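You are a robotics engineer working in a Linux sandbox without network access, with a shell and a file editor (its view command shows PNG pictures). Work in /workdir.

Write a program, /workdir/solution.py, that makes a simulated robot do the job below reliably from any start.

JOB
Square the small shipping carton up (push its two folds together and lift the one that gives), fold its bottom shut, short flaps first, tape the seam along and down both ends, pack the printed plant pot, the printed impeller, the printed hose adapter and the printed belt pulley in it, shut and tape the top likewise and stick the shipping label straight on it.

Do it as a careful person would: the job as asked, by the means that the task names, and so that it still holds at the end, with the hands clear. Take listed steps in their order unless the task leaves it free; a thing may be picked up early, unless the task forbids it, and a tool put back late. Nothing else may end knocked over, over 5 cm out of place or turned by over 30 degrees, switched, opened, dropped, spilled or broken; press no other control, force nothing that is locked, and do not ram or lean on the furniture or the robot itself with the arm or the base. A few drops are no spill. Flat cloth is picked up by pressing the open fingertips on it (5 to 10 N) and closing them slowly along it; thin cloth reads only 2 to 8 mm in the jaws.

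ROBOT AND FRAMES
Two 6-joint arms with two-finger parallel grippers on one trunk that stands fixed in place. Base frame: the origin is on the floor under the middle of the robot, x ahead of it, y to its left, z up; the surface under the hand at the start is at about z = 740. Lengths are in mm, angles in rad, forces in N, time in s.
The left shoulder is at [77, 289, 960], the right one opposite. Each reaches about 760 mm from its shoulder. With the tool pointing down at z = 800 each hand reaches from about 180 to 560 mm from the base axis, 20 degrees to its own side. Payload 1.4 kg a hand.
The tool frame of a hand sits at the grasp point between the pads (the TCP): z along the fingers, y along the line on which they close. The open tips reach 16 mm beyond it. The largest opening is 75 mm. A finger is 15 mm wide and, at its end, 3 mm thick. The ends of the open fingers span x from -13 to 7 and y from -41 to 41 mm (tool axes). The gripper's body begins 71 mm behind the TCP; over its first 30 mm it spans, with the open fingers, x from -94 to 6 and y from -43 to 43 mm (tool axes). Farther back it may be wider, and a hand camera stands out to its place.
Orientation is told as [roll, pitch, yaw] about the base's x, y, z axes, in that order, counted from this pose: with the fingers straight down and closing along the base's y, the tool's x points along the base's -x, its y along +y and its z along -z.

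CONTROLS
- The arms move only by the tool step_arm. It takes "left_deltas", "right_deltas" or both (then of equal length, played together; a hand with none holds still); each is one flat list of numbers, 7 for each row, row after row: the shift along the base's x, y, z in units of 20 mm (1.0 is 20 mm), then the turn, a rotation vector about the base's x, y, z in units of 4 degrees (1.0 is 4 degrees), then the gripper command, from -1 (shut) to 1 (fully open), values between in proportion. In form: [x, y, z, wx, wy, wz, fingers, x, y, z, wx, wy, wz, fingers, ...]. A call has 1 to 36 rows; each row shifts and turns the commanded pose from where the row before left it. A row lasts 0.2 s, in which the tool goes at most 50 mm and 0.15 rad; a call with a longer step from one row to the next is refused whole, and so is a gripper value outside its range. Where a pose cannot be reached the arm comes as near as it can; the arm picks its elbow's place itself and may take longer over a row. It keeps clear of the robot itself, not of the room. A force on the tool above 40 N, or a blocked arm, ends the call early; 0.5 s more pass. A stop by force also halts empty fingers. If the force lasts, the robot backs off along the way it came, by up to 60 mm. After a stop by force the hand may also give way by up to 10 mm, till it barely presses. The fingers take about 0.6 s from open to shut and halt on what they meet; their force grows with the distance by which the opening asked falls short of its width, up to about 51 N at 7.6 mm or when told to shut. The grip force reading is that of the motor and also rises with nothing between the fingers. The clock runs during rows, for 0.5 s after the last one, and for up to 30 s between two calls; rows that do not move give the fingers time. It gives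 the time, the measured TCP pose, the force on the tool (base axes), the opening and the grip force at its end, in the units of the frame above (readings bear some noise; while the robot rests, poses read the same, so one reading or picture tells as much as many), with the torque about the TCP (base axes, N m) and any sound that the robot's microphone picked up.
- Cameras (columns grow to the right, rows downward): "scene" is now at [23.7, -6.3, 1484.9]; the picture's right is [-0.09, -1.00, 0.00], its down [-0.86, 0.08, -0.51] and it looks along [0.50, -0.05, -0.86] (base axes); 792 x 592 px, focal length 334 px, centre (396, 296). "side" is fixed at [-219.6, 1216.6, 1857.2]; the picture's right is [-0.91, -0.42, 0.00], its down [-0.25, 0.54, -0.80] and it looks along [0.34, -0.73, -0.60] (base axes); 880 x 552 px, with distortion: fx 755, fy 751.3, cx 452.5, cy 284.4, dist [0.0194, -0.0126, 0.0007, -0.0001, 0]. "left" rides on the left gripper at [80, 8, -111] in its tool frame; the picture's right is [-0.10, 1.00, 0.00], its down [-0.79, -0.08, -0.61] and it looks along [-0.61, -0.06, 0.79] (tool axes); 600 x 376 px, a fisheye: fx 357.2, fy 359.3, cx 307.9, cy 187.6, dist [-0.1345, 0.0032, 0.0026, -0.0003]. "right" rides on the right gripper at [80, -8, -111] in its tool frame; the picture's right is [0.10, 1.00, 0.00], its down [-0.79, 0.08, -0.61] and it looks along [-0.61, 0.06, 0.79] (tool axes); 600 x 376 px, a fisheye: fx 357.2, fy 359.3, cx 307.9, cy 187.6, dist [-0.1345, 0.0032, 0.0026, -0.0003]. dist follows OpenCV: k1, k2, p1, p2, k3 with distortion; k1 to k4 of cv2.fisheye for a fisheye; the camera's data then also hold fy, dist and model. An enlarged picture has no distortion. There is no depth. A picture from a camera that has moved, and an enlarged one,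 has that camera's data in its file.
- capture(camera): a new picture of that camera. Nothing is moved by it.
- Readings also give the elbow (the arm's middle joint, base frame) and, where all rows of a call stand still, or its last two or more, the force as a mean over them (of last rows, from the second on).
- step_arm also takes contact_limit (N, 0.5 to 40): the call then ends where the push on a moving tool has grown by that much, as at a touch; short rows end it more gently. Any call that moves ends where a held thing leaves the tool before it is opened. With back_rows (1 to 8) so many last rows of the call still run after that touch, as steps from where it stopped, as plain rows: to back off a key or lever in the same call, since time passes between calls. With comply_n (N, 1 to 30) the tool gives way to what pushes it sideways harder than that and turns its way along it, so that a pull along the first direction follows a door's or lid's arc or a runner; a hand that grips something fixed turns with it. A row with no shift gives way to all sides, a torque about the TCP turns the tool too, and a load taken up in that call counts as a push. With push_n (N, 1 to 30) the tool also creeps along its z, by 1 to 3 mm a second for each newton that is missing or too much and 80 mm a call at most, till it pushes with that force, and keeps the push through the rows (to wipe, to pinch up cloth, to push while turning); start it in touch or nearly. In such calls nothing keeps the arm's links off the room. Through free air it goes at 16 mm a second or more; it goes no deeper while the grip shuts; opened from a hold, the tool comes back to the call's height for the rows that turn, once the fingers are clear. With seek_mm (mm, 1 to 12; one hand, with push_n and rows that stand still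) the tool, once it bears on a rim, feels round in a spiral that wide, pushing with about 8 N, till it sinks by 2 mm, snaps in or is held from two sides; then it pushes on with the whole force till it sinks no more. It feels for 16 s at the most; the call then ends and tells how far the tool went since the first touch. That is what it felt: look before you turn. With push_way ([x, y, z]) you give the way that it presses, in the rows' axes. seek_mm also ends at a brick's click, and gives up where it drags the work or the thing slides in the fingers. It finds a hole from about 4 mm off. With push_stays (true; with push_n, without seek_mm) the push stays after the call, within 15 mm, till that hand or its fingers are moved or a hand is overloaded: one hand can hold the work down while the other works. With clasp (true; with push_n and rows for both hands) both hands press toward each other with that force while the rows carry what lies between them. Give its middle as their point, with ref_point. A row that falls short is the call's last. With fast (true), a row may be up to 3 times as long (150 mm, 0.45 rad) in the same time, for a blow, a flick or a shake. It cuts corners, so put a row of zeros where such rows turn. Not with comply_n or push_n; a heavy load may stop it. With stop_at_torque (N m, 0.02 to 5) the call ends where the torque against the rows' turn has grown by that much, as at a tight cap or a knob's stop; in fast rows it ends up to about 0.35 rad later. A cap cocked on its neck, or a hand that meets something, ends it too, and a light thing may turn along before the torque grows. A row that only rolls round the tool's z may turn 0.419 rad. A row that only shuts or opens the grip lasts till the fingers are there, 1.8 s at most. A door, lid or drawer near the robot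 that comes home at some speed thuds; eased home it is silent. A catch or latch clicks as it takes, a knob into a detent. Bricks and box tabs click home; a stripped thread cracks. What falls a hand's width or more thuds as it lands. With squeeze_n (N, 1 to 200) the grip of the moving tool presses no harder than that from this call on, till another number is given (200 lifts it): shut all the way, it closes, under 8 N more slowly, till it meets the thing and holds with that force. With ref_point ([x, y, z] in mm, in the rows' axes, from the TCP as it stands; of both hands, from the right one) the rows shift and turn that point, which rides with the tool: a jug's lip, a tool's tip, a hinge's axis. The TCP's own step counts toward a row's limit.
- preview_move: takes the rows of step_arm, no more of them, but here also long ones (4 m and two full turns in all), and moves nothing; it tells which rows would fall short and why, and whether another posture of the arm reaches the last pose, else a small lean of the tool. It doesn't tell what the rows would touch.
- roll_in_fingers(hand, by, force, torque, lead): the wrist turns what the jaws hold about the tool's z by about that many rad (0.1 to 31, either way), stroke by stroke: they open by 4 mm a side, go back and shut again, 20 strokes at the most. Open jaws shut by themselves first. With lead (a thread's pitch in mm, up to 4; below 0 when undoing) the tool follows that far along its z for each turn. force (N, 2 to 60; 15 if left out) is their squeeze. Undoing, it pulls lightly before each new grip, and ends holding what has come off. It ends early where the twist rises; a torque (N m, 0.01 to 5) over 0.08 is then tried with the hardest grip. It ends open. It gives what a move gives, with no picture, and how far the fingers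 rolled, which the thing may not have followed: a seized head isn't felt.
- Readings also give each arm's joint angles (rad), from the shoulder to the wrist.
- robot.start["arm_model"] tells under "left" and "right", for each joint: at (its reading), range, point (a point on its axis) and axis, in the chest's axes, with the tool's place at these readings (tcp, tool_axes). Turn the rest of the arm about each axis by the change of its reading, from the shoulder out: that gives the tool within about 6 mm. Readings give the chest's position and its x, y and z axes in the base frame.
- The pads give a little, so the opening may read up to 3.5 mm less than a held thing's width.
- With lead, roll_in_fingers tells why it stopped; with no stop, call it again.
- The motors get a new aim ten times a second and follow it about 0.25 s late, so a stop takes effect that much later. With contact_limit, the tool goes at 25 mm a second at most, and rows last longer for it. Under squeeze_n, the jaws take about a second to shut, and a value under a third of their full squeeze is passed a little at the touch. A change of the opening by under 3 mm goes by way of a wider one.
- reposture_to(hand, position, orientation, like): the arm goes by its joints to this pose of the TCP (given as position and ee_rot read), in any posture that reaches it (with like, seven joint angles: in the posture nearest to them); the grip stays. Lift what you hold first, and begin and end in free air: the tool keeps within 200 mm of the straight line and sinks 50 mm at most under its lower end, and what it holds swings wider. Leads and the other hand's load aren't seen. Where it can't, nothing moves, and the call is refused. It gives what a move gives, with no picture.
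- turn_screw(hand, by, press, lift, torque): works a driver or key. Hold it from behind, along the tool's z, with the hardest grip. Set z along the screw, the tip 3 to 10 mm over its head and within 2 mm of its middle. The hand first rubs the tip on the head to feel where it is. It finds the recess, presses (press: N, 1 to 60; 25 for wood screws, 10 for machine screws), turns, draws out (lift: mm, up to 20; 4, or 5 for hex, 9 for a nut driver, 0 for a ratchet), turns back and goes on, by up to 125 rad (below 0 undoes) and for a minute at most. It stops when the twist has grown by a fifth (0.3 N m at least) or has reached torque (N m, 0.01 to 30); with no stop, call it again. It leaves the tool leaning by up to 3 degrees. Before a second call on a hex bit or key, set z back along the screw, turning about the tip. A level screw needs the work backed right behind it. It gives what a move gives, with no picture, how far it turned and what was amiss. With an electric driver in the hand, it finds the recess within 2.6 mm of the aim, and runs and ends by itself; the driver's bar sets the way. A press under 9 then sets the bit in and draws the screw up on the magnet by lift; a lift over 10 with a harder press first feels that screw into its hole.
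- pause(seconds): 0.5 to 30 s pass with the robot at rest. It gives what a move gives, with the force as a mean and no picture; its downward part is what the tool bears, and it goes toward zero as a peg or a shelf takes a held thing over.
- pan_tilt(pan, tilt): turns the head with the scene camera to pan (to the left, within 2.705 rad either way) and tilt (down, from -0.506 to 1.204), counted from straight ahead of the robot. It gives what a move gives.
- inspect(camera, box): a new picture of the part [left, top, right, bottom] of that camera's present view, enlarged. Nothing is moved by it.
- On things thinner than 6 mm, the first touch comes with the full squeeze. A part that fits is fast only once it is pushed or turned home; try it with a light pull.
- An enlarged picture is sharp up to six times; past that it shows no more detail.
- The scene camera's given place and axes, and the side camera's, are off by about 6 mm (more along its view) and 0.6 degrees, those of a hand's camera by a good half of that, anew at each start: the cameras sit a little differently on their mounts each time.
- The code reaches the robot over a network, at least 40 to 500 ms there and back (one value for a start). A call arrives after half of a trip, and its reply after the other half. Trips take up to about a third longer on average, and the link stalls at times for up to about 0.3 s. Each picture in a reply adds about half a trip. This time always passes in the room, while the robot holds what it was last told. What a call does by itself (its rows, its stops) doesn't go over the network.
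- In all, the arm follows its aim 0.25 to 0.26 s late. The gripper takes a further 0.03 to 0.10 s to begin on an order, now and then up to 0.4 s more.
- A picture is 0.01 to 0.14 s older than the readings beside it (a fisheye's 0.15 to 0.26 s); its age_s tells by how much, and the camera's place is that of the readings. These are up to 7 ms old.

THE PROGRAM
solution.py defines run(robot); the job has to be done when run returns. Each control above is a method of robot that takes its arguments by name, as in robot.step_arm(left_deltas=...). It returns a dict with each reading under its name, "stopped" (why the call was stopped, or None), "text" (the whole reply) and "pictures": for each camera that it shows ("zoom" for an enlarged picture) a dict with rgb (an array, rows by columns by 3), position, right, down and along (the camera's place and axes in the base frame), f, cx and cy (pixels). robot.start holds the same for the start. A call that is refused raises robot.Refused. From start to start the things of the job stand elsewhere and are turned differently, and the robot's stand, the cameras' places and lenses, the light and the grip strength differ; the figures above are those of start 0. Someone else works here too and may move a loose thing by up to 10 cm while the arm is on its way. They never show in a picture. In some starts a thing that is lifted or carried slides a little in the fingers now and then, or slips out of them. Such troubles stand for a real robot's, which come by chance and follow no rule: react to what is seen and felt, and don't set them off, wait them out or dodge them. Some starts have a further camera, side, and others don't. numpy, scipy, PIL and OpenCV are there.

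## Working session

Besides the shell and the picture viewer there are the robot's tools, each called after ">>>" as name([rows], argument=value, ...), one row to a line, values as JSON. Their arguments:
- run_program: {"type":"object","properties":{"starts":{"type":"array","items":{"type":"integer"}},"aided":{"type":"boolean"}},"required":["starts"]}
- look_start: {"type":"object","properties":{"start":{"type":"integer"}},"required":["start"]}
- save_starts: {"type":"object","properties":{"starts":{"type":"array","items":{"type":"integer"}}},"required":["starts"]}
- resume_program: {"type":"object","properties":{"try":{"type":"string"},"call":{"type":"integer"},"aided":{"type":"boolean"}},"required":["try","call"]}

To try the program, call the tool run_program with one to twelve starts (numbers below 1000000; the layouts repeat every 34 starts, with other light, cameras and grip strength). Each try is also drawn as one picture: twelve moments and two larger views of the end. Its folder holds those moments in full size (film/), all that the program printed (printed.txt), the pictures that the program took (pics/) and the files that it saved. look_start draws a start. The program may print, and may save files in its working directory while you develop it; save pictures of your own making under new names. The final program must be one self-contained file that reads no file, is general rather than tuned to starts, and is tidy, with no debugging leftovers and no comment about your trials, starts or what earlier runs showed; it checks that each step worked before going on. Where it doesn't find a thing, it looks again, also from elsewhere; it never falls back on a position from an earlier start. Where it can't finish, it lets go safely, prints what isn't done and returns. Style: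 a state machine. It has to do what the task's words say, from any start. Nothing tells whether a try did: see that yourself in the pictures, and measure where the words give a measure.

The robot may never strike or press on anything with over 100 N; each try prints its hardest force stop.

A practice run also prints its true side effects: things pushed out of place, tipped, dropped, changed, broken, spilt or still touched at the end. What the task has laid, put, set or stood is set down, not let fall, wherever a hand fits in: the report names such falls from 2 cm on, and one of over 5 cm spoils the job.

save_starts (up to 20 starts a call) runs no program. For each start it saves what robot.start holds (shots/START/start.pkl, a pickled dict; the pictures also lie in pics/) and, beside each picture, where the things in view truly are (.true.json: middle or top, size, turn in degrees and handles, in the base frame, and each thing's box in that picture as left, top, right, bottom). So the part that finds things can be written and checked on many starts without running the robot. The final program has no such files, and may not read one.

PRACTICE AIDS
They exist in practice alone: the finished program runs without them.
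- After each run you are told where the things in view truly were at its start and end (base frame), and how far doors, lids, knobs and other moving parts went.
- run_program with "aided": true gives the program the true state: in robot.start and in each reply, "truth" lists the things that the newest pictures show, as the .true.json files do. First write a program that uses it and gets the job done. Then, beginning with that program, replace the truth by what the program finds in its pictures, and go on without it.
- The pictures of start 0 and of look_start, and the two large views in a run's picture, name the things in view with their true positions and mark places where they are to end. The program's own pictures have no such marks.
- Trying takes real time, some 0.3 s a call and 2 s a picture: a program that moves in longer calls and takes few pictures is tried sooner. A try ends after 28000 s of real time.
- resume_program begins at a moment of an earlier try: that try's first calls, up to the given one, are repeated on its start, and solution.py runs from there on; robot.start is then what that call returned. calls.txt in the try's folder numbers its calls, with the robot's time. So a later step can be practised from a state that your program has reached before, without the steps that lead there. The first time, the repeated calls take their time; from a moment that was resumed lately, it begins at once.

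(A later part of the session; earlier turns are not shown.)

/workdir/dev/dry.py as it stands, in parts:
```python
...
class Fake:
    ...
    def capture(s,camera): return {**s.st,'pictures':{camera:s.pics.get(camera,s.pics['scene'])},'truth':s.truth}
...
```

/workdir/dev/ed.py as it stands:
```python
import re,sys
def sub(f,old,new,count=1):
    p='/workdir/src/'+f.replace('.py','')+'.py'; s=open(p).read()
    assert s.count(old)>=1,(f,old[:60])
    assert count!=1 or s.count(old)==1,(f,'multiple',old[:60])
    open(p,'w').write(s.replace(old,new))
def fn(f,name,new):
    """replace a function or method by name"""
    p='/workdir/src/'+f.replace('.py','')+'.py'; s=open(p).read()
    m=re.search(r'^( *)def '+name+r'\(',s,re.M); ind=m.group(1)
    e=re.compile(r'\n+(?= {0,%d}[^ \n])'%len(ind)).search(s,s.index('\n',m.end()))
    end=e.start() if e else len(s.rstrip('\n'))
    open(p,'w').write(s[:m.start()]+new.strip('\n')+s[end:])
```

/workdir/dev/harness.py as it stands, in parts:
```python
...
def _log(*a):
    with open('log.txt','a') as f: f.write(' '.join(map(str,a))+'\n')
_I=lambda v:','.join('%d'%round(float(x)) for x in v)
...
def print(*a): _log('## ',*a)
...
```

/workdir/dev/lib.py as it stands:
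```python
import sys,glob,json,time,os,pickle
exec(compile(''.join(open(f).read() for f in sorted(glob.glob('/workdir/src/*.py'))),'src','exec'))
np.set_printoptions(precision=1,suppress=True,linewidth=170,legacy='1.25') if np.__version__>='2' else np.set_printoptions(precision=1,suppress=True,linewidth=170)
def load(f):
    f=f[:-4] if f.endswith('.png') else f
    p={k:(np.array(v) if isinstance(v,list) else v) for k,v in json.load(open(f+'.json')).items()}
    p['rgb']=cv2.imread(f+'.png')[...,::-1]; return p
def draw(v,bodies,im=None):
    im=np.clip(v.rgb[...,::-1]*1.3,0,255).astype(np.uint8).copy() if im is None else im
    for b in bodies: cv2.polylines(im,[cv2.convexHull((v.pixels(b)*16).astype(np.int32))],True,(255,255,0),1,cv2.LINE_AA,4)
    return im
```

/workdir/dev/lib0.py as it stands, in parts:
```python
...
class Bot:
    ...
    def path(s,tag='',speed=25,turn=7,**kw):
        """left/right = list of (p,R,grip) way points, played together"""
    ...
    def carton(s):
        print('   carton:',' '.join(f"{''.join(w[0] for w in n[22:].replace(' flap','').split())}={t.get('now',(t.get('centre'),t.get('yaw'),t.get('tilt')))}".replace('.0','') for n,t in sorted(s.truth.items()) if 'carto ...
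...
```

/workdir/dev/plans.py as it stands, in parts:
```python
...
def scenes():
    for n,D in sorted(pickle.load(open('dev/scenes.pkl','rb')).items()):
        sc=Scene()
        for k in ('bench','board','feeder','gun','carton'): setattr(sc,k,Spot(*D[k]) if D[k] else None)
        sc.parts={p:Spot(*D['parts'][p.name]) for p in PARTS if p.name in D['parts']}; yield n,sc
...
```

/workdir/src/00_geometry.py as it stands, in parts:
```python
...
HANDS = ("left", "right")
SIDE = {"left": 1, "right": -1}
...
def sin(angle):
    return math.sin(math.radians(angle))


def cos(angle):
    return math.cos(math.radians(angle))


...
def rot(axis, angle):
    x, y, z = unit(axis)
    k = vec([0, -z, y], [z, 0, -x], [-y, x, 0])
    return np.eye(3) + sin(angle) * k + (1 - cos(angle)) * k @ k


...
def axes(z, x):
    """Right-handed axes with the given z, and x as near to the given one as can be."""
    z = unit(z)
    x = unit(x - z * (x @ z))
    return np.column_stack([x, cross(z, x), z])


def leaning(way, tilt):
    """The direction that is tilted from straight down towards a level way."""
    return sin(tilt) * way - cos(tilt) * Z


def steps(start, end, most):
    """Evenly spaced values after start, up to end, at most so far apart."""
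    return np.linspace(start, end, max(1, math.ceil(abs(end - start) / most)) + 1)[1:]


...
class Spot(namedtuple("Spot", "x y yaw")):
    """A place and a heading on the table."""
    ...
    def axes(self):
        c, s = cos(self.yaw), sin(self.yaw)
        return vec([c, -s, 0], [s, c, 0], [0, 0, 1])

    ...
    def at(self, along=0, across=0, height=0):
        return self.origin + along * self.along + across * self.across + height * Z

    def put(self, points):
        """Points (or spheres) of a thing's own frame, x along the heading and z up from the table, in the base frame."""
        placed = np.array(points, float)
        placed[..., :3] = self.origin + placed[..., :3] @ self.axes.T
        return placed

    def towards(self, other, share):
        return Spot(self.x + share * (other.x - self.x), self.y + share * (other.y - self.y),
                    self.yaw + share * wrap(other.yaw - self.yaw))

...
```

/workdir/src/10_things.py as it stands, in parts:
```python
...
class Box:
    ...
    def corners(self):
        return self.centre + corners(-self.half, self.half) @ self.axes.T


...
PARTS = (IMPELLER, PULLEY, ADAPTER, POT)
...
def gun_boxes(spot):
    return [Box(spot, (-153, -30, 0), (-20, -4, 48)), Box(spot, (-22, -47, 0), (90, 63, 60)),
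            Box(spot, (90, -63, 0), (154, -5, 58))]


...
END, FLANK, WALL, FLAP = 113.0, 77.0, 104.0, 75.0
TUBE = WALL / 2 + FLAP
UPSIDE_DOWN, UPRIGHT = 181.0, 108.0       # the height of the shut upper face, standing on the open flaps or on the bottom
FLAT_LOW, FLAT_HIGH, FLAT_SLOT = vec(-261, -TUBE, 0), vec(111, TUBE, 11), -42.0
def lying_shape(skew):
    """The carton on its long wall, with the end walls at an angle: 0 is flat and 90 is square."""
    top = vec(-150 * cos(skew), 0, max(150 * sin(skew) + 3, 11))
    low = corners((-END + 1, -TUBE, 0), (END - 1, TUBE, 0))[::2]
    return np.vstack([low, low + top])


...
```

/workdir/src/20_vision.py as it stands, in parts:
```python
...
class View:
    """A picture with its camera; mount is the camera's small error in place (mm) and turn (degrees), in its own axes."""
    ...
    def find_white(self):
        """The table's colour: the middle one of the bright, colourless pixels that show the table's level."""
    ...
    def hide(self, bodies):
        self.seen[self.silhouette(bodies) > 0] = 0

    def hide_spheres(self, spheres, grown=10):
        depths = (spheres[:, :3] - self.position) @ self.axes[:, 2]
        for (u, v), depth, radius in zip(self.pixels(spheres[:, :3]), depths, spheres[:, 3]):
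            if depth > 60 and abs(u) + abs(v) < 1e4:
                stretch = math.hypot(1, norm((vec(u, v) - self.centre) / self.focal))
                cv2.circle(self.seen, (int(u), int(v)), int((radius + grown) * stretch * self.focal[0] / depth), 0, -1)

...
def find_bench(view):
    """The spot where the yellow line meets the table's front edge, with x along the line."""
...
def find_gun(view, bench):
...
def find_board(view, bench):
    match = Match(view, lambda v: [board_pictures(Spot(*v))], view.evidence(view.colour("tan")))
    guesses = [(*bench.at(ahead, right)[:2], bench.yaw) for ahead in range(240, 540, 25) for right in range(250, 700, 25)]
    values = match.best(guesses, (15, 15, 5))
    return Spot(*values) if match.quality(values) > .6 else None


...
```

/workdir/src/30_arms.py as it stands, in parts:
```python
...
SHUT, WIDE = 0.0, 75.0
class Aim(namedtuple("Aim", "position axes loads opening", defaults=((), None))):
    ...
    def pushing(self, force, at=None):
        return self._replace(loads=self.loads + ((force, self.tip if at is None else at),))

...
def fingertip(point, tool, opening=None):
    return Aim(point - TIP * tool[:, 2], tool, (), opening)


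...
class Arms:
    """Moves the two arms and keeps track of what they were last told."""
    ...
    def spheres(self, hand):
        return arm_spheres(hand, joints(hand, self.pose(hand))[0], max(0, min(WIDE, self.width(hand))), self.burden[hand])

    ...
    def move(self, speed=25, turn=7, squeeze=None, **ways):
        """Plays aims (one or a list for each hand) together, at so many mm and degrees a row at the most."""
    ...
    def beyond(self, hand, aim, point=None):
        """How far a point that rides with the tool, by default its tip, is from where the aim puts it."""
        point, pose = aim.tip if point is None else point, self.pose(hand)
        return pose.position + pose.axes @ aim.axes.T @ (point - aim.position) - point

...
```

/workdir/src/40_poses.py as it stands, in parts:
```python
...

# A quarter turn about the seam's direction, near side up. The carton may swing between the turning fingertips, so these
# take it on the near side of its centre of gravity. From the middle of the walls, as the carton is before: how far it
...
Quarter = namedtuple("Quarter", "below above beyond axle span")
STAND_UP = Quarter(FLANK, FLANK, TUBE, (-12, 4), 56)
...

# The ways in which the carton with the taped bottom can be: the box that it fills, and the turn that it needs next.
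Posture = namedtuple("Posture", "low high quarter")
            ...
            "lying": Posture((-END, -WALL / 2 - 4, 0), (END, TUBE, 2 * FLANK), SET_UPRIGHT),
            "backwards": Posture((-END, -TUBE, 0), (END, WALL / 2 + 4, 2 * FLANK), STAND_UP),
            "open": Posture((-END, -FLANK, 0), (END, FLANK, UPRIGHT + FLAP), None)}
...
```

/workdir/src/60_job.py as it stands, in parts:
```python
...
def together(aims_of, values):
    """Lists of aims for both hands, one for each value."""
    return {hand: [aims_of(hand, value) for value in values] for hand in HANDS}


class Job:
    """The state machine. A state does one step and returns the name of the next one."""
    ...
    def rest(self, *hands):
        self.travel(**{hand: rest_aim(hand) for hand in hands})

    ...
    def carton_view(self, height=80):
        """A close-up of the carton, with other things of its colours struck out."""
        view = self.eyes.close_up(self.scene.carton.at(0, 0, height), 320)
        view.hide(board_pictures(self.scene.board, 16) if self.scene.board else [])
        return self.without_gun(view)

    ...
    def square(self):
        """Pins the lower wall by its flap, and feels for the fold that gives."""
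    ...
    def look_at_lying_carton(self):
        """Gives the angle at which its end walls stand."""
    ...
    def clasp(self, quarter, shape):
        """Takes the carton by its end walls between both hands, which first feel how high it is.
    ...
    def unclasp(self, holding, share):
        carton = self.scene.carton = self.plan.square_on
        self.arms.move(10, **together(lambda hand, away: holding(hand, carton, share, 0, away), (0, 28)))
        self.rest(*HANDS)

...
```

>>> resume_program(try="067_start3", call=72, aided=true)

```text
start 3: the program ran to its end; ended at 303 s after 86 calls; force stops 0; side effects: none; picture: runs/074_start3/film.png
truly, at the start (base frame, mm): small shipping carton middle [519.0, 15.0, 742.0], turned -102.0 degrees; printed plant pot middle [420.0, 312.0, 764.0], turned 91.0 degrees; small shipping carton inside top [476.0, 24.0, 818.0], turned -102.0 degrees; printed impeller middle [529.0, 199.0, 753.0], turned 3.0 degrees; printed hose adapter middle [406.0, -279.0, 759.0], turned 134.0 degrees; printed belt pulley middle [431.0, -377.0, 751.0], turned -23.0 degrees; shipping label middle [636.0, 269.0, 815.0], turned -54.0 degrees; steel thumb nut middle [450.0, 600.0, 749.0], turned -90.0 degrees; small shipping carton back bottom flap middle [402.0, -114.0, 751.0], turned to 0.0 degrees (shut 90.0, open 0.0); cooling duct middle [455.0, 482.0, 750.0], turned -90.0 degrees; small shipping carton right bottom flap middle [399.0, -149.0, 744.0], turned to -0.0 degrees (shut 90.0, open 0.0); small shipping carton back wall middle [489.0, -132.0, 751.0], turned to 178.0 degrees (shut 90.0, open 0.0); small shipping carton front bottom flap middle [432.0, 33.0, 742.0], turned to 0.0 degrees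 (shut 90.0, open 0.0); silicone heater cover middle [540.0, 470.0, 751.0], turned -90.0 degrees; small shipping carton left bottom flap middle [443.0, 67.0, 748.0], turned to 0.0 degrees (shut 90.0, open 0.0); small shipping carton back top flap middle [576.0, -150.0, 751.0], turned to 0.0 degrees (shut 90.0, open 0.0)
truly, at the end (base frame, mm): small shipping carton middle [499.0, 72.0, 752.0], turned -87.0 degrees; printed plant pot middle [420.0, 312.0, 764.0], turned 91.0 degrees; small shipping carton inside top [455.0, 63.0, 828.0], turned -87.0 degrees; printed impeller middle [529.0, 209.0, 753.0], turned 9.0 degrees; printed hose adapter middle [391.0, -463.0, 759.0], turned 58.0 degrees; printed belt pulley middle [431.0, -377.0, 751.0], turned -23.0 degrees; shipping label middle [636.0, 269.0, 815.0], turned -54.0 degrees; small shipping carton back bottom flap middle [417.0, -51.0, 847.0], turned to 0.0 degrees (shut 90.0, open 0.0)
truly, parts that move: small shipping carton back bottom flap turns from 90 (shut) to 0 (open) degrees: 0 at the start, 0 to 0 on the way, 0 at the end; small shipping carton right bottom flap turns from 90 (shut) to 0 (open) degrees: -0 at the start, -0 to -0 on the way, 0 at the end; small shipping carton back wall turns from 90 (shut) to 0 (open) degrees: 178 at the start, 88.6 to 178 on the way, 137 at the end; small shipping carton front bottom flap turns from 90 (shut) to 0 (open) degrees: 0 at the start, 0 to 0 on the way, 0 at the end; small shipping carton left bottom flap turns from 90 (shut) to 0 (open) degrees: 0 at the start, 0 to 0.4 on the way, 0.4 at the end; small shipping carton back top flap turns from 90 (shut) to 0 (open) degrees: 0 at the start, 0 to 0 on the way, 0 at the end; small shipping carton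 right wall turns from 90 (shut) to 0 (open) degrees: 91.2 at the start, 28.4 to 91.5 on the way, 43 at the end; small shipping carton left wall turns from 90 (shut) to 0 (open) degrees: 91.2 at the start, 28.4 to 91.5 on the way, 43 at the end
```

```bash
cd /workdir && ./lg 074 "" | grep "> T\|##\|EXC\|!\|resumed\|clasp:4[12][73]" | cut -c1-150
```

```text
resumed /workdir/runs/073_start3/snap_072_stand_up.pkl 0.0 stand_up
#76 158s clasp:417 tou |l 488,57,895 e3,0,7 F1,0,1 w0.0 |r 494,-83,906 e7,2,18 F-2,0,3 w0.0
#77 159s clasp:417 tou |l 490,56,895 e5,-1,10 F0,0,2 w0.0 |r 493,-83,907 e6,2,11 F0,0,1 w0.0
#79 164s clasp:423 tou |l 493,100,812 e3,9,-1 F1,4,1 w0.0 |r 503,-133,823 e9,-15,-3 F-4,-5,4 w0.0
#80 165s clasp:423 tou |l 493,101,812 e3,10,-2 F-1,3,2 w0.0 |r 503,-134,823 e9,-11,-3 F5,-1,-5 w0.0
   > T r45 touch t165.7 [496.0, -14.0, 742.0] -89.0 0 None [91.6, 88.4, 88.4]
   > T r45 up t168.0 [486.0, -6.0, 760.0] -87.0 7 None [92.5, 87.5, 87.5]
   > T r45 up t171.0 [485.0, -7.0, 760.0] -87.0 7 None [92.5, 87.5, 87.5]
#93 188s clasp:417 tou |l 489,62,895 e3,2,7 F1,1,1 w0.0 |r 503,-78,906 e6,4,18 F-5,-1,5 w0.0
#94 189s clasp:417 tou |l 491,60,894 e5,0,9 F0,0,1 w0.0 |r 499,-79,905 e2,3,9 F-3,0,0 w0.0
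#96 194s clasp:423 tou |l 489,96,812 e-1,2,0 F-1,2,1 w0.0 |r 507,-117,825 e2,-2,1 F1,-1,0 w0.0
#97 195s clasp:423 tou |l 488,88,811 e-2,2,-2 F-2,2,1 w0.0 |r 506,-108,825 e2,0,1 F1,-1,2 w0.0
#98 197s clasp:423 tou |l 490,81,812 e-1,2,-1 F0,2,2 w0.0 |r 506,-99,826 e2,-1,2 F0,0,1 w0.0
#99 198s clasp:423 tou |l 491,73,811 e-1,2,-1 F-2,0,1 w0.0 |r 505,-90,826 e2,-1,2 F1,-1,3 w0.0
##  stand_up: nothing was felt where it should be
#110 221s clasp:417 tou |l 495,147,890 e0,1,2 F0,-1,1 w0.0 |r 504,2,891 e2,-1,3 F0,0,1 w0.0
#111 222s clasp:417 tou |l 494,145,882 e0,0,2 F-3,0,2 w0.0 |r 503,2,883 e1,-1,2 F-1,-1,1 w0.0
#112 223s clasp:417 tou |l 497,146,874 e2,0,2 F0,1,1 w0.0 |r 503,3,875 e2,-1,2 F1,0,1 w0.0
#113 224s clasp:417 tou |l 496,145,865 e1,0,1 F2,0,0 w0.0 |r 503,2,870 e1,-1,5 F0,0,1 w0.0
##  stand_up: nothing was felt where it should be
#124 246s clasp:417 tou |l 495,145,890 e1,0,2 F-1,1,4 w0.0 |r 503,2,889 e1,-1,1 F1,0,1 w0.0
#125 247s clasp:417 tou |l 496,147,881 e1,1,2 F3,0,2 w0.0 |r 503,3,883 e1,0,4 F0,1,1 w0.0
#126 248s clasp:417 tou |l 495,146,873 e1,1,2 F1,0,0 w0.0 |r 503,2,875 e1,-1,2 F0,0,1 w0.0
#127 249s clasp:417 tou |l 495,146,864 e0,1,0 F-1,1,1 w0.0 |r 503,2,868 e1,-2,3 F0,0,1 w0.0
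##  stand_up: nothing was felt where it should be
#138 271s clasp:417 tou |l 498,146,888 e2,1,0 F0,0,2 w0.0 |r 505,2,891 e2,-1,3 F0,0,1 w0.0
#139 272s clasp:417 tou |l 498,147,879 e3,2,1 F1,0,2 w0.0 |r 504,3,884 e2,0,3 F0,1,2 w0.0
#140 273s clasp:417 tou |l 498,145,870 e2,0,1 F-3,-1,2 w0.0 |r 504,2,877 e2,-1,2 F0,-1,1 w0.0
#141 275s clasp:417 tou |l 496,145,862 e1,1,2 F0,0,1 w0.0 |r 503,4,869 e1,1,2 F-4,-1,2 w0.0
##  stand_up: nothing was felt where it should be
##  Not done: square the carton up; fold its bottom shut; tape its bottom; pack the parts; fold its top shut; tape its top; put the tape gun back; sti
```

```bash
cd /workdir && cat > dev/t1.py <<'E'
def _tr(tag):
    _R.capture(camera='scene'); T=_R.fresh; N='small shipping carton'
    _log('   > T',tag,'t%.0f'%job.arms.reading['time_s'],_I(T[N]['centre']),T[N].get('yaw'),T[N].get('tilt'),[t['now'] for n,t in sorted(T.items()) if n.startswith(N) and 'now' in t and ('right wall' in n or 'left wall' in n)][:1])
_roll=30
def clasp_aim(hand, carton, quarter, share, lift=0, gap=0, force=0):
    inward = -SIDE[hand] * carton.along
    tool = axes(cos(47) * leaning(carton.across, 50-80*share) + sin(47) * inward, inward) @ rot(Z, SIDE[hand] * _roll)
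    return fingertip(carton.at(SIDE[hand] * (END + gap), 0, 77+lift+SIDE[hand]*_dh/2*(share==0)), tool, SHUT).pushing(force * inward)
def _test(s):
    global _roll,_dh
    for _dh,force in ((0,3),(-8,4.5),(8,4.5),(-16,4.5),(16,4.5),(0,4.5)):
        skew=s.look_at_lying_carton(); c=s.scene.carton
        try: h=s.clasp(STAND_UP,[lying_shape(skew)])
        except Trouble as t: _tr(str(t)); raise SystemExit
        _tr('%d touch'%_dh)
        s.arms.move(9,**together(lambda hand,l:h(hand,c,0,l,0,force),(0,0,30)))
        _tr('%d up'%_dh)
        if _dh==0 and force>4:
            for _roll in (45,55,65,75,85):
                s.arms.move(9,**together(lambda hand,l:h(hand,c,0,l,0,force),(30,))); _tr('roll %d'%_roll)
            break
        s.arms.move(9,**together(lambda hand,l:h(hand,c,0,l,0,force),(0,)))
        s.arms.move(9,**together(lambda hand,l:h(hand,c,0,0,l),(0,28)))
        s.rest(*HANDS); _tr('free')
    raise SystemExit
Job.stand_up=_test
E
./mk none "exec(open(\"/workdir/dev/t1.py\").read(),globals())"
```

```text
04:20:53
```

>>> resume_program(try="067_start3", call=72, aided=true)

```text
start 3: the program ran to its end; ended at 238 s after 53 calls; force stops 0; side effects: order box back is still touched; picture: runs/075_start3/film.png
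truly, at the start (base frame, mm): small shipping carton middle [519.0, 15.0, 742.0], turned -102.0 degrees; printed plant pot middle [420.0, 312.0, 764.0], turned 91.0 degrees; small shipping carton inside top [476.0, 24.0, 818.0], turned -102.0 degrees; printed impeller middle [529.0, 199.0, 753.0], turned 3.0 degrees; printed hose adapter middle [406.0, -279.0, 759.0], turned 134.0 degrees; printed belt pulley middle [431.0, -377.0, 751.0], turned -23.0 degrees; shipping label middle [636.0, 269.0, 815.0], turned -54.0 degrees; steel thumb nut middle [450.0, 600.0, 749.0], turned -90.0 degrees; small shipping carton back bottom flap middle [402.0, -114.0, 751.0], turned to 0.0 degrees (shut 90.0, open 0.0); cooling duct middle [455.0, 482.0, 750.0], turned -90.0 degrees; small shipping carton right bottom flap middle [399.0, -149.0, 744.0], turned to -0.0 degrees (shut 90.0, open 0.0); small shipping carton back wall middle [489.0, -132.0, 751.0], turned to 178.0 degrees (shut 90.0, open 0.0); small shipping carton front bottom flap middle [432.0, 33.0, 742.0], turned to 0.0 degrees (shut 90.0, open 0.0); silicone heater cover middle [540.0, 470.0, 751.0], turned -90.0 degrees; small shipping carton left bottom flap middle [443.0, 67.0, 748.0], turned to 0.0 degrees (shut 90.0, open 0.0); small shipping carton back top flap middle [576.0, -150.0, 751.0], turned to 0.0 degrees (shut 90.0, open 0.0)
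truly, at the end (base frame, mm): small shipping carton middle [501.0, -3.0, 742.0], turned -78.0 degrees; printed plant pot middle [420.0, 312.0, 764.0], turned 91.0 degrees; printed impeller middle [529.0, 199.0, 753.0], turned 3.0 degrees; printed hose adapter middle [391.0, -463.0, 759.0], turned 58.0 degrees; printed belt pulley middle [431.0, -377.0, 751.0], turned -23.0 degrees; shipping label middle [636.0, 269.0, 815.0], turned -54.0 degrees; small shipping carton back wall middle [520.0, -91.0, 866.0], turned to 126.9 degrees (shut 90.0, open 0.0); small shipping carton left wall middle [487.0, 62.0, 805.0], turned to 53.1 degrees (shut 90.0, open 0.0); small shipping carton back bottom flap middle [433.0, -109.0, 866.0], turned to 0.0 degrees (shut 90.0, open 0.0); small shipping carton back top flap middle [607.0, -72.0, 866.0], turned to 0.0 degrees (shut 90.0, open 0.0); small shipping carton left bottom flap middle [404.0, 44.0, 805.0], turned to 0.4 degrees (shut 90.0, open 0.0); small shipping carton right wall middle [534.0, -156.0, 803.0], turned to 53.1 degrees (shut 90.0, open 0.0); small shipping carton left top flap middle [570.0, 80.0, 805.0], turned to 0.4 degrees (shut 90.0, open 0.0); small shipping carton right bottom flap middle [451.0, -174.0, 802.0], turned to 0.0 degrees (shut 90.0, open 0.0); small shipping carton right top flap middle [617.0, -137.0, 802.0], turned to 0.0 degrees (shut 90.0, open 0.0); small shipping carton front bottom flap middle [414.0, -22.0, 742.0], turned to 0.0 degrees (shut 90.0, open 0.0)
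truly, parts that move: small shipping carton back bottom flap turns from 90 (shut) to 0 (open) degrees: 0 at the start, 0 to 0 on the way, 0 at the end; small shipping carton right bottom flap turns from 90 (shut) to 0 (open) degrees: -0 at the start, -0 to -0 on the way, 0 at the end; small shipping carton back wall turns from 90 (shut) to 0 (open) degrees: 178 at the start, 75.9 to 178 on the way, 126.9 at the end; small shipping carton front bottom flap turns from 90 (shut) to 0 (open) degrees: 0 at the start, 0 to 0 on the way, 0 at the end; small shipping carton left bottom flap turns from 90 (shut) to 0 (open) degrees: 0 at the start, 0 to 0.4 on the way, 0.4 at the end; small shipping carton back top flap turns from 90 (shut) to 0 (open) degrees: 0 at the start, 0 to 0 on the way, 0 at the end; small shipping carton right wall turns from 90 (shut) to 0 (open) degrees: 91.2 at the start, 53.1 to 104.1 on the way, 53.1 at the end; small shipping carton left wall turns from 90 (shut) to 0 (open) degrees: 91.2 at the start, 53.1 to 104.1 on the way, 53.1 at the end
```

```bash
cd /workdir && ./lg 075 "" | grep "> T\|##\|EXC\|!\|resumed" | cut -c1-150
```

```text
resumed /workdir/runs/074_start3/snap_072_stand_up.pkl 0.0 stand_up
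   > T 0 touch t166 498,-14,742 -88.0 0 [88.8]
   > T 0 up t168 496,-6,754 -86.0 7 [92.2]
   > T free t176 498,-13,742 -86.0 0 []
   > T -8 touch t191 505,-14,742 -85.0 0 [89.6]
   > T -8 up t193 502,-15,754 -82.0 6 [97.9]
   > T free t202 506,-30,742 -80.0 0 []
   > T 8 touch t217 512,-19,742 -79.0 0 [76.5]
   > T 8 up t220 484,-10,774 -77.0 15 [70.2]
   > T free t228 501,-3,742 -78.0 0 []
   > T nothing was felt where it should be t238 501,-3,742 -78.0 0 [53.1]
```

```bash
cd /workdir && cat > dev/t2.py <<'E'
def _tr(tag):
    _R.capture(camera='scene'); T=_R.fresh; N='small shipping carton'
    _log('   > T',tag,'t%.0f'%job.arms.reading['time_s'],_I(T[N]['centre']),T[N].get('yaw'),T[N].get('tilt'),[t['now'] for n,t in sorted(T.items()) if n.startswith(N) and 'now' in t and ('right wall' in n or 'left wall' in n)][:1],
         [_I(job.arms.beyond(h,job.arms.aim[h])) for h in HANDS])
def clasp_aim(hand, carton, quarter, share, lift=0, gap=0, force=0):
    inward, turn = -SIDE[hand] * carton.along, rot(carton.along, 90 * share)
    slant, tilt = 52, 54 - 80 * share
    tool = axes(cos(slant) * leaning(carton.across, tilt) + sin(slant) * inward, inward)
    height = quarter.beyond * sin(90 * share) + quarter.below * cos(90 * share) + lift
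    point = carton.at(SIDE[hand] * (END + gap), 0, height) + turn @ (quarter.axle[0] * carton.across + quarter.axle[1] * Z)
    return fingertip(point, tool, 62).pushing(force * inward)
def _test(s):
    skew=s.look_at_lying_carton(); c=s.scene.carton
    q=Quarter(FLANK, None, TUBE, (0, 6), 62)
    h=s.clasp(q,[lying_shape(skew)]); _tr('touch')
    def turning(hand, stage): return h(hand, c.towards(s.plan.square_on, min(1, 1.6 * stage[0])), *stage, 0, 5)
    for st in [(0,0),(0,18)]+[(sh,20) for sh in steps(0,1,.17)]+[(1,-5)]:
        s.arms.move(9,4,**together(turning,[st])); _tr('%.2f %d'%st)
    s.unclasp(h,1); _tr('free')
    raise SystemExit
Job.stand_up=_test
E
./mk none "exec(open(\"/workdir/dev/t2.py\").read(),globals())"
```

```text
04:24:42
```

>>> resume_program(try="067_start3", call=72, aided=true)

```text
start 3: the program ran to its end; ended at 184 s after 27 calls; force stops 0; side effects: none; picture: runs/076_start3/film.png
truly, at the start (base frame, mm): small shipping carton middle [519.0, 15.0, 742.0], turned -102.0 degrees; printed plant pot middle [420.0, 312.0, 764.0], turned 91.0 degrees; small shipping carton inside top [476.0, 24.0, 818.0], turned -102.0 degrees; printed impeller middle [529.0, 199.0, 753.0], turned 3.0 degrees; printed hose adapter middle [406.0, -279.0, 759.0], turned 134.0 degrees; printed belt pulley middle [431.0, -377.0, 751.0], turned -23.0 degrees; shipping label middle [636.0, 269.0, 815.0], turned -54.0 degrees; steel thumb nut middle [450.0, 600.0, 749.0], turned -90.0 degrees; small shipping carton back bottom flap middle [402.0, -114.0, 751.0], turned to 0.0 degrees (shut 90.0, open 0.0); cooling duct middle [455.0, 482.0, 750.0], turned -90.0 degrees; small shipping carton right bottom flap middle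 [399.0, -149.0, 744.0], turned to -0.0 degrees (shut 90.0, open 0.0); small shipping carton back wall middle [489.0, -132.0, 751.0], turned to 178.0 degrees (shut 90.0, open 0.0); small shipping carton front bottom flap middle [432.0, 33.0, 742.0], turned to 0.0 degrees (shut 90.0, open 0.0); silicone heater cover middle [540.0, 470.0, 751.0], turned -90.0 degrees; small shipping carton left bottom flap middle [443.0, 67.0, 748.0], turned to 0.0 degrees (shut 90.0, open 0.0); small shipping carton back top flap middle [576.0, -150.0, 751.0], turned to 0.0 degrees (shut 90.0, open 0.0)
truly, at the end (base frame, mm): small shipping carton middle [350.0, 1.0, 866.0], turned -85.0 degrees; printed plant pot middle [420.0, 312.0, 764.0], turned 91.0 degrees; small shipping carton inside top [427.0, 8.0, 911.0], turned -85.0 degrees; printed impeller middle [529.0, 199.0, 753.0], turned 3.0 degrees; printed hose adapter middle [391.0, -463.0, 759.0], turned 58.0 degrees; printed belt pulley middle [431.0, -377.0, 751.0], turned -23.0 degrees; shipping label middle [636.0, 269.0, 815.0], turned -54.0 degrees; small shipping carton right bottom flap middle [437.0, -112.0, 951.0], turned to 0.0 degrees (shut 90.0, open 0.0); small shipping carton left bottom flap middle [417.0, 110.0, 951.0], turned to 0.4 degrees (shut 90.0, open 0.0); small shipping carton front bottom flap middle [350.0, 1.0, 955.0], turned to 0.0 degrees (shut 90.0, open 0.0); small shipping carton right wall middle [437.0, -112.0, 866.0], turned to 83.2 degrees (shut 90.0, open 0.0); small shipping carton left wall middle [417.0, 110.0, 866.0], turned to 83.2 degrees (shut 90.0, open 0.0); small shipping carton back bottom flap middle [504.0, -3.0, 955.0], turned to 0.0 degrees (shut 90.0, open 0.0)
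truly, parts that move: small shipping carton back bottom flap turns from 90 (shut) to 0 (open) degrees: 0 at the start, 0 to 0 on the way, 0 at the end; small shipping carton right bottom flap turns from 90 (shut) to 0 (open) degrees: -0 at the start, -0 to -0 on the way, 0 at the end; small shipping carton back wall turns from 90 (shut) to 0 (open) degrees: 178 at the start, 88.8 to 178 on the way, 96.8 at the end; small shipping carton front bottom flap turns from 90 (shut) to 0 (open) degrees: 0 at the start, 0 to 0 on the way, 0 at the end; small shipping carton left bottom flap turns from 90 (shut) to 0 (open) degrees: 0 at the start, 0 to 0.4 on the way, 0.4 at the end; small shipping carton back top flap turns from 90 (shut) to 0 (open) degrees: 0 at the start, 0 to 0 on the way, 0 at the end; small shipping carton right wall turns from 90 (shut) to 0 (open) degrees: 91.2 at the start, 83.2 to 91.2 on the way, 83.2 at the end; small shipping carton left wall turns from 90 (shut) to 0 (open) degrees: 91.2 at the start, 83.2 to 91.2 on the way, 83.2 at the end
```

```bash
cd /workdir && ./lg 076 "" | grep "> T\|##\|EXC\|!\|resumed" | cut -c1-150
```

```text
resumed /workdir/runs/075_start3/snap_072_stand_up.pkl 0.0 stand_up
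   > T touch t160 498,-12,742 -88.0 0 [88.0] ['6,10,1', '9,-11,3']
   > T 0.00 0 t161 492,-10,742 -88.0 0 [88.0] ['-1,0,2', '4,1,3']
   > T 0.00 18 t163 488,-10,752 -88.0 1 [87.9] ['-3,-1,-5', '2,1,-4']
   > T 0.17 20 t165 451,-9,785 -87.0 14 [86.1] ['-7,-4,-5', '0,-2,-6']
   > T 0.33 20 t167 420,-6,813 -87.0 27 [85.0] ['-5,-5,-4', '1,-2,-7']
   > T 0.50 20 t169 387,-3,837 -87.0 41 [85.1] ['-4,-4,-5', '-1,-2,-6']
   > T 0.67 20 t170 364,1,857 -86.0 53 [84.1] ['-3,-3,1', '1,-1,-3']
   > T 0.83 20 t172 354,0,865 -86.0 66 [83.5] ['-4,-3,-1', '0,-1,-4']
   > T 1.00 20 t174 349,1,866 -85.0 79 [83.7] ['-2,-3,3', '-1,-1,-5']
   > T 1.00 -5 t176 350,0,866 -85.0 90 [83.2] ['-1,-3,8', '0,-1,-1']
   > T free t184 350,1,866 -85.0 90 [83.2] ['3,-5,-1', '-1,1,-1']
```

```bash
cd /workdir && cat > /tmp/e.py <<'E'
import sys; sys.path.insert(0,'/workdir/dev')
from ed import *
import re
s=open('/workdir/src/40_poses.py').read()
a=s.index('# A quarter turn about'); b=s.index('# The ways in which')
s=s[:a]+'''# A quarter turn about the seam's direction, near side up. From the middle of the walls, as the carton is before: how far it
# reaches down, up and away from the robot, and where the fingertips go (away, up). With both ends open it is limp, and
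# would fold flat between shut fingertips; open ones keep its walls upright. Once it is stiff it may swing between shut
# ones, which take less room, and so these take it on the near side of its centre of gravity.
Quarter = namedtuple("Quarter", "below above beyond axle limp")
STAND_UP = Quarter(FLANK, FLANK, TUBE, (0, 22), True)
LAY_DOWN = Quarter(TUBE, UPSIDE_DOWN - TUBE, FLANK, (-52, 4), False)
SET_UPRIGHT = Quarter(FLANK, FLANK, WALL / 2 + 3, (-38, 0), False)

'''+s[b:]
s=s.replace('''(END, WALL / 2 + 4, 2 * FLANK), STAND_UP)''','''(END, WALL / 2 + 4, 2 * FLANK), STAND_UP)''')
open('/workdir/src/40_poses.py','w').write(s)
fn('40_poses','clasp_aim','''def clasp_aim(hand, carton, quarter, share, lift=0, gap=0, force=0):
    """The fingertips on an end wall, part of the way through a quarter turn. A limp carton ends a little past square."""
    inward, turn = -SIDE[hand] * carton.along, rot(carton.along, 90 * share)
    slant, tilt, roll = (51, 56 - 80 * share, 0) if quarter.limp else (47, 50 - 60 * share, 55 - 25 * share)
    tool = axes(cos(slant) * leaning(carton.across, tilt) + sin(slant) * inward, inward) @ rot(Z, SIDE[hand] * roll)
    height = quarter.beyond * sin(90 * share) + quarter.below * cos(90 * share) + lift
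    away, up = quarter.axle[0], quarter.axle[1] + quarter.limp * SIDE[hand] * 22 * share ** 2
    point = carton.at(SIDE[hand] * (END + gap), 0, height) + turn @ (away * carton.across + up * Z)
    return fingertip(point, tool, 62 if quarter.limp else SHUT).pushing(force * inward)
''')
E
python3 /tmp/e.py; cat dev/why.py; cat dev/plans.py | head -40
```

```text
exec(open('/workdir/dev/plans.py').read().split("if __name__")[0])
I=lambda v:','.join('%d'%x for x in v)
def why(sc,sweep_of,spot,obs,lim=12):
    got=[]; init=Sweep.__init__
    def spy(s,poses,*cl): got.append((list(poses),cl)); init(s,poses,*cl)
    Sweep.__init__=spy; sweep_of(spot); Sweep.__init__=init
    poses,cl=got[0]; o=[]
    for i,p in enumerate(poses):
        s=Sweep([p]); cs=[clearance(s.spheres,[b]) for b in obs]; k=int(np.argmin(cs)); tr=clearance(s.spheres,TRUNK)
        if s.reach<22 or cs[k]<lim or tr<10: o.append('%d%s r%d t%d b%d:%d'%(i,p[0][0],s.reach,tr,k,cs[k]))
    for c in cl:
        cs=[clearance(c,[b]) for b in obs]; k=int(np.argmin(cs))
        if cs[k]<lim: o.append('cloud b%d:%d'%(k,cs[k]))
    return ' | '.join(o)
if __name__=='__main__':
  for n,sc in scenes():
    if len(sys.argv)>1 and str(n) not in sys.argv[1:]: continue
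    pl=Plan(sc); obs=pl.fixed+gun_boxes(sc.gun)
    print(n,'feeder',I(sc.feeder),'board',sc.board and I(sc.board))
    for nm,f,s in (('sq',squaring_sweep,pl.squaring),('on',square_on_sweep,pl.square_on),('tp',taping_sweep,pl.taping)): print('   ',nm,I(s),why(sc,f,s,obs if nm!='tp' else pl.fixed))
exec(open('/workdir/dev/lib.py').read())
src=open('/workdir/dev/tp.py').read(); exec(src[src.index('def scene_of'):src.index('def sketch')])
if not os.path.exists('dev/scenes.pkl'):
    D={}
    for f in sorted(glob.glob('runs/*/01_scene.png'))+sorted(glob.glob('runs/*/scene.pkl')):
        d=os.path.dirname(f); n=int(d.split('start')[1])%34
        if n in D and not f.endswith('pkl'): continue
        try:
            sc=scene_of(d); D[n]={**{k:getattr(sc,k) and tuple(getattr(sc,k)) for k in ('bench','board','feeder','gun','carton')},'parts':{p.name:tuple(v) for p,v in sc.parts.items()}}
        except Exception as e: print(d,repr(e)[:60])
    pickle.dump(D,open('dev/scenes.pkl','wb'))
def scenes():
    for n,D in sorted(pickle.load(open('dev/scenes.pkl','rb')).items()):
        sc=Scene()
        for k in ('bench','board','feeder','gun','carton'): setattr(sc,k,Spot(*D[k]) if D[k] else None)
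        sc.parts={p:Spot(*D['parts'][p.name]) for p in PARTS if p.name in D['parts']}; yield n,sc
if __name__=='__main__':
  for n,sc in scenes():
    pl=Plan(sc); c=pl.square_on
    print(n,'e%d'%sc.bench.x,np.array(c),np.array(pl.taping),[[int(joints(p.hand,slot_aim(p,c,a,0,h))[1]) for a,h in ((s.entry,200),(s.entry,120),(s.entry,75),(s.along,0))] for p,s in SLOTS.items()])
```

```bash
cd /workdir && ls shots | tr '\n' ' '; ls shots/3 shots/3/pics; cat dev/lib.py; python3 - <<'E'
import json,glob
names=set()
for f in glob.glob('/workdir/shots/[0-9]/pics/*.true.json'):
    d=json.load(open(f))
    for t in (d if isinstance(d,list) else d.get('things',d)): names.add(t['name'])
print(sorted(n for n in names if 'carton ' not in n))
d=json.load(open(glob.glob('/workdir/shots/3/pics/*scene.true.json')[0])); print(str(d)[:300])
E
grep -n "def scene_of" -A22 dev/tp.py
```

```text
0 1 10 11 12 13 14 15 16 17 18 19 2 20 21 22 23 24 25 26 27 28 29 3 30 31 32 33 4 5 6 7 8 9 shots/3:
pics
start.pkl

shots/3/pics:
000_left.json
000_left.png
000_left.true.json
000_right.json
000_right.png
000_right.true.json
000_scene.json
000_scene.png
000_scene.true.json
000_side.json
000_side.png
000_side.true.json
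import sys,glob,json,time,os,pickle
exec(compile(''.join(open(f).read() for f in sorted(glob.glob('/workdir/src/*.py'))),'src','exec'))
np.set_printoptions(precision=1,suppress=True,linewidth=170,legacy='1.25') if np.__version__>='2' else np.set_printoptions(precision=1,suppress=True,linewidth=170)
def load(f):
    f=f[:-4] if f.endswith('.png') else f
    p={k:(np.array(v) if isinstance(v,list) else v) for k,v in json.load(open(f+'.json')).items()}
    p['rgb']=cv2.imread(f+'.png')[...,::-1]; return p
def draw(v,bodies,im=None):
    im=np.clip(v.rgb[...,::-1]*1.3,0,255).astype(np.uint8).copy() if im is None else im
    for b in bodies: cv2.polylines(im,[cv2.convexHull((v.pixels(b)*16).astype(np.int32))],True,(255,255,0),1,cv2.LINE_AA,4)
    return im
['clogged nozzle', 'cooling duct', 'label feeder', 'new nozzle', 'printed belt pulley', 'printed hose adapter', 'printed impeller', 'printed plant pot', 'shipping label', 'silicone heater cover', 'small shipping carton', 'steel thumb nut']
{'time_s': 0.0, 'things': [{'name': 'small shipping carton', 'centre': [519.0, 15.0, 742.0], 'size': [220.0, 101.0, 4.0], 'yaw': -102.0, 'tilt': 0, 'foot_top_z': [740.0, 743.0]}, {'name': 'printed plant pot', 'centre': [420.0, 312.0, 764.0], 'size': [52.0, 52.0, 48.0], 'yaw': 91.0, 'tilt': 0, 'foot_
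2:def scene_of(d):
3-    if os.path.exists(d+'/scene.pkl'):
4-        sc=Scene(); D=pickle.load(open(d+'/scene.pkl','rb'))
5-        for k in ('bench','board','feeder','gun','carton'): setattr(sc,k,Spot(*D[k]) if D[k] else None)
6-        sc.parts={p:Spot(*D['parts'][p.name]) for p in PARTS if p.name in D['parts']}; return sc
7-    p=load(d+'/01_scene'); m=find_mount([p]); v=View(p,m); sc=Scene(); b=sc.bench=find_bench(v); sc.gun=find_gun(v,b); sc.carton=find_flat(v,b)
8-    T=json.load(open(d+'/truth.json'))['shipping label']; sc.feeder=Spot(*Spot(*T['centre'][:2],T['yaw']-90).at(-26)[:2],T['yaw']-90)
9-    v.hide([x.corners() for x in gun_boxes(sc.gun)]); sc.parts={p:find_part(v,p,bench=b) for p in PARTS}; v.hide([sc.carton.put(corners(FLAT_LOW,FLAT_HIGH))]); sc.board=find_board(v,b); return sc
10-def sketch(sc,pl,moves,name):
11-    im=np.full((330,560,3),255,np.uint8); P=lambda p:np.int32(np.c_[(560-p[:,1])*.45,(880-p[:,0])*.45])
12-    def poly(p,c): cv2.polylines(im,[cv2.convexHull(P(p))],True,c,1,cv2.LINE_AA)
13-    poly(table_box(sc.bench).corners(),(0,0,0)); poly(TRUNK[0].corners(),(0,0,0))
14-    for b in sc.boxes(): poly(b.corners(),(130,130,130))
15-    poly(pl.squaring.put(corners(FLAT_LOW,FLAT_HIGH)),(0,120,255)); poly(pl.square_on.put(standing_shape(1)),(0,160,0)); poly(pl.taping.put(standing_shape(1)),(255,0,0))
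16-    for b in gun_boxes(pl.parking): poly(b.corners(),(0,0,255))
17-    for a,b in moves: cv2.arrowedLine(im,*map(tuple,P(vec(a.origin,b.origin)).tolist()),(255,0,255),2)
18-    cv2.putText(im,name,(5,320),0,.6,(0,0,0),2); return im
19-ims=[]
20-for d in sys.argv[1:]:
21-    sc=scene_of(d); t=time.time(); pl=Plan(sc); I=lambda s:'%d,%d,%d'%s
22-    def info(sw,obs): return 'r%d t%d o%d'%(sw.reach,clearance(sw.spheres,TRUNK),clearance(sw.spheres,obs))
23-    o='%s e%d F %s %s%s| S %s %s| T %s %s| P %s c%d'%(d[9:],sc.bench.x,I(pl.squaring),info(squaring_sweep(pl.squaring),pl.fixed),'' if pl.squaring is sc.carton else ' drag',I(pl.square_on),info(square_on_sweep(pl.square_on),pl.fixed),I(pl.taping),info(taping_sweep(pl.taping),pl.fixed),I(pl.parking),pl.parking_cost(pl.parking))
24-    mv=[]
```

```bash
cd /workdir && cat > dev/allscenes.py <<'E'
exec(open('/workdir/dev/lib.py').read())
D={}
for f in sorted(glob.glob('runs/*/scene.pkl')): D[int(os.path.dirname(f).split('start')[1])%34]=pickle.load(open(f,'rb'))
for n in range(34):
    if n in D: continue
    st=pickle.load(open(f'shots/{n}/start.pkl','rb')); T={}
    for f in glob.glob(f'shots/{n}/pics/*.true.json'): T.update({t['name']:t for t in json.load(open(f))['things']})
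    v=View(st['pictures']['scene']); v.white=v.find_white()
    class R: start=st
    arms=Arms(R)
    for h in HANDS: v.hide_spheres(arms.spheres(h))
    b=find_bench(v)
    if not b: print(n,'no bench'); continue
    g=find_gun(v,b)
    if not g and 'side' in st['pictures']:
        w=View(st['pictures']['side']); g=find_gun(w,b)
    L=T.get('label feeder'); C=T['small shipping carton']
    flat=Spot(*C['centre'][:2],C['yaw']+180)
    v.hide([flat.put(corners(FLAT_LOW,FLAT_HIGH))]+[x.corners() for x in (gun_boxes(g) if g else [])])
    bd=find_board(v,b)
    parts={p.name:(*T['printed '+p.name]['centre'][:2],0) for p in PARTS if 'printed '+p.name in T}
    D[n]=dict(bench=tuple(b),board=bd and tuple(bd),feeder=L and (*L['centre'][:2],L['yaw']-90),gun=g and tuple(g),carton=tuple(flat),parts=parts)
for n,d in sorted(D.items()): print(n,*[k[:2]+':'+(','.join('%d'%x for x in d[k]) if d[k] else 'NONE') for k in ('bench','board','feeder','gun','carton')],len(d['parts']))
pickle.dump({n:d for n,d in D.items() if d['gun'] and d['feeder']},open('dev/scenes.pkl','wb'))
E
python3 dev/allscenes.py
```

```text
4 no bench
14 no benchTraceback (most recent call last):
  File "/workdir/dev/allscenes.py", line 17, in <module>
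    L=T.get('label feeder'); C=T['small shipping carton']
                               ~^^^^^^^^^^^^^^^^^^^^^^^^^
KeyError: 'small shipping carton'
```

```bash
cd /workdir && python3 - <<'E'
s=open('dev/allscenes.py').read()
s=s.replace("""    b=find_bench(v)
    if not b: print(n,'no bench'); continue""","""    b=find_bench(v) or 'side' in st['pictures'] and find_bench(View(st['pictures']['side']))
    if not b: print(n,'no bench'); continue""")
s=s.replace("C=T['small shipping carton']\n    flat=Spot(*C['centre'][:2],C['yaw']+180)","C=T.get('small shipping carton')\n    flat=Spot(*C['centre'][:2],C['yaw']+180) if C else Spot(*b.at(200,450)[:2],90)")
open('dev/allscenes.py','w').write(s)
E
python3 dev/allscenes.py
```

```text
4 no bench
0 be:247,392,0 bo:625,-40,5 fe:544,291,-147 gu:551,-374,-16 ca:409,-20,107 4
1 be:198,442,0 bo:638,-13,1 fe:388,302,-160 gu:554,-330,4 ca:351,67,176 4
2 be:246,443,0 bo:630,118,0 fe:523,325,-149 gu:559,-314,10 ca:455,66,97 4
3 be:345,392,0 bo:709,-58,4 fe:658,284,-144 gu:682,-376,-2 ca:520,13,77 4
5 be:346,342,0 bo:768,-88,-1 fe:637,187,-137 gu:691,-421,3 ca:504,-26,83 4
6 be:198,442,0 bo:566,-15,-10 fe:568,321,-135 gu:487,-351,0 ca:403,91,85 4
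7 be:636,145,-44 bo:609,-434,-43 fe:NONE gu:NONE ca:519,-298,46 4
8 be:249,393,0 bo:694,-44,0 fe:NONE gu:NONE ca:424,-26,101 4
9 be:196,392,0 bo:637,-62,1 fe:510,275,-135 gu:494,-357,9 ca:381,35,90 4
10 be:305,434,0 bo:757,33,2 fe:NONE gu:640,-341,12 ca:450,-9,122 4
11 be:256,407,0 bo:702,-48,0 fe:NONE gu:558,-345,8 ca:430,35,90 4
12 be:349,480,0 bo:721,3,2 fe:NONE gu:660,-294,-11 ca:447,88,92 4
13 be:296,341,0 bo:726,-98,0 fe:590,238,-112 gu:645,-434,-10 ca:439,18,101 4
14 be:130,397,0 bo:NONE fe:570,318,-164 gu:636,-401,-5 ca:505,58,102 4
15 be:288,446,0 bo:735,-1,1 fe:611,326,-135 gu:NONE ca:480,85,90 4
16 be:289,442,0 bo:670,29,-12 fe:NONE gu:577,-329,23 ca:515,75,79 4
17 be:292,443,0 bo:730,8,4 fe:NONE gu:NONE ca:497,-4,90 4
18 be:245,458,0 bo:714,-11,0 fe:611,326,-135 gu:599,-297,9 ca:443,7,90 4
19 be:254,452,-1 bo:685,-49,0 fe:NONE gu:561,-357,-1 ca:484,78,56 4
20 be:247,389,0 bo:695,-64,2 fe:NONE gu:567,-376,19 ca:448,-81,61 4
21 be:245,391,0 bo:676,-60,1 fe:561,276,-135 gu:535,-356,9 ca:430,35,90 4
22 be:346,441,0 bo:786,-16,2 fe:717,286,-99 gu:709,-325,3 ca:462,41,114 4
23 be:350,478,0 bo:781,29,2 fe:NONE gu:636,-248,9 ca:530,135,90 4
24 be:84,443,0 bo:NONE fe:NONE gu:596,-362,7 ca:518,58,82 4
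25 be:236,346,0 bo:589,-105,3 fe:NONE gu:NONE ca:447,-76,96 4
26 be:346,382,0 bo:766,-62,4 fe:NONE gu:668,-368,-3 ca:518,47,87 4
27 be:23,445,0 bo:NONE fe:NONE gu:NONE ca:502,66,110 4
28 be:108,392,0 bo:603,-34,-4 fe:548,294,-99 gu:527,-396,6 ca:383,104,103 4
29 be:242,407,0 bo:626,-44,9 fe:NONE gu:585,-371,7 ca:408,20,84 4
30 be:303,438,0 bo:752,-10,0 fe:NONE gu:NONE ca:501,45,88 4
31 be:354,488,0 bo:725,30,8 fe:NONE gu:653,-270,0 ca:483,105,100 4
32 be:352,437,0 bo:812,-21,1 fe:NONE gu:640,-310,10 ca:530,85,90 4
33 be:251,435,0 bo:682,-11,0 fe:NONE gu:581,-354,23 ca:420,-11,74 4
```

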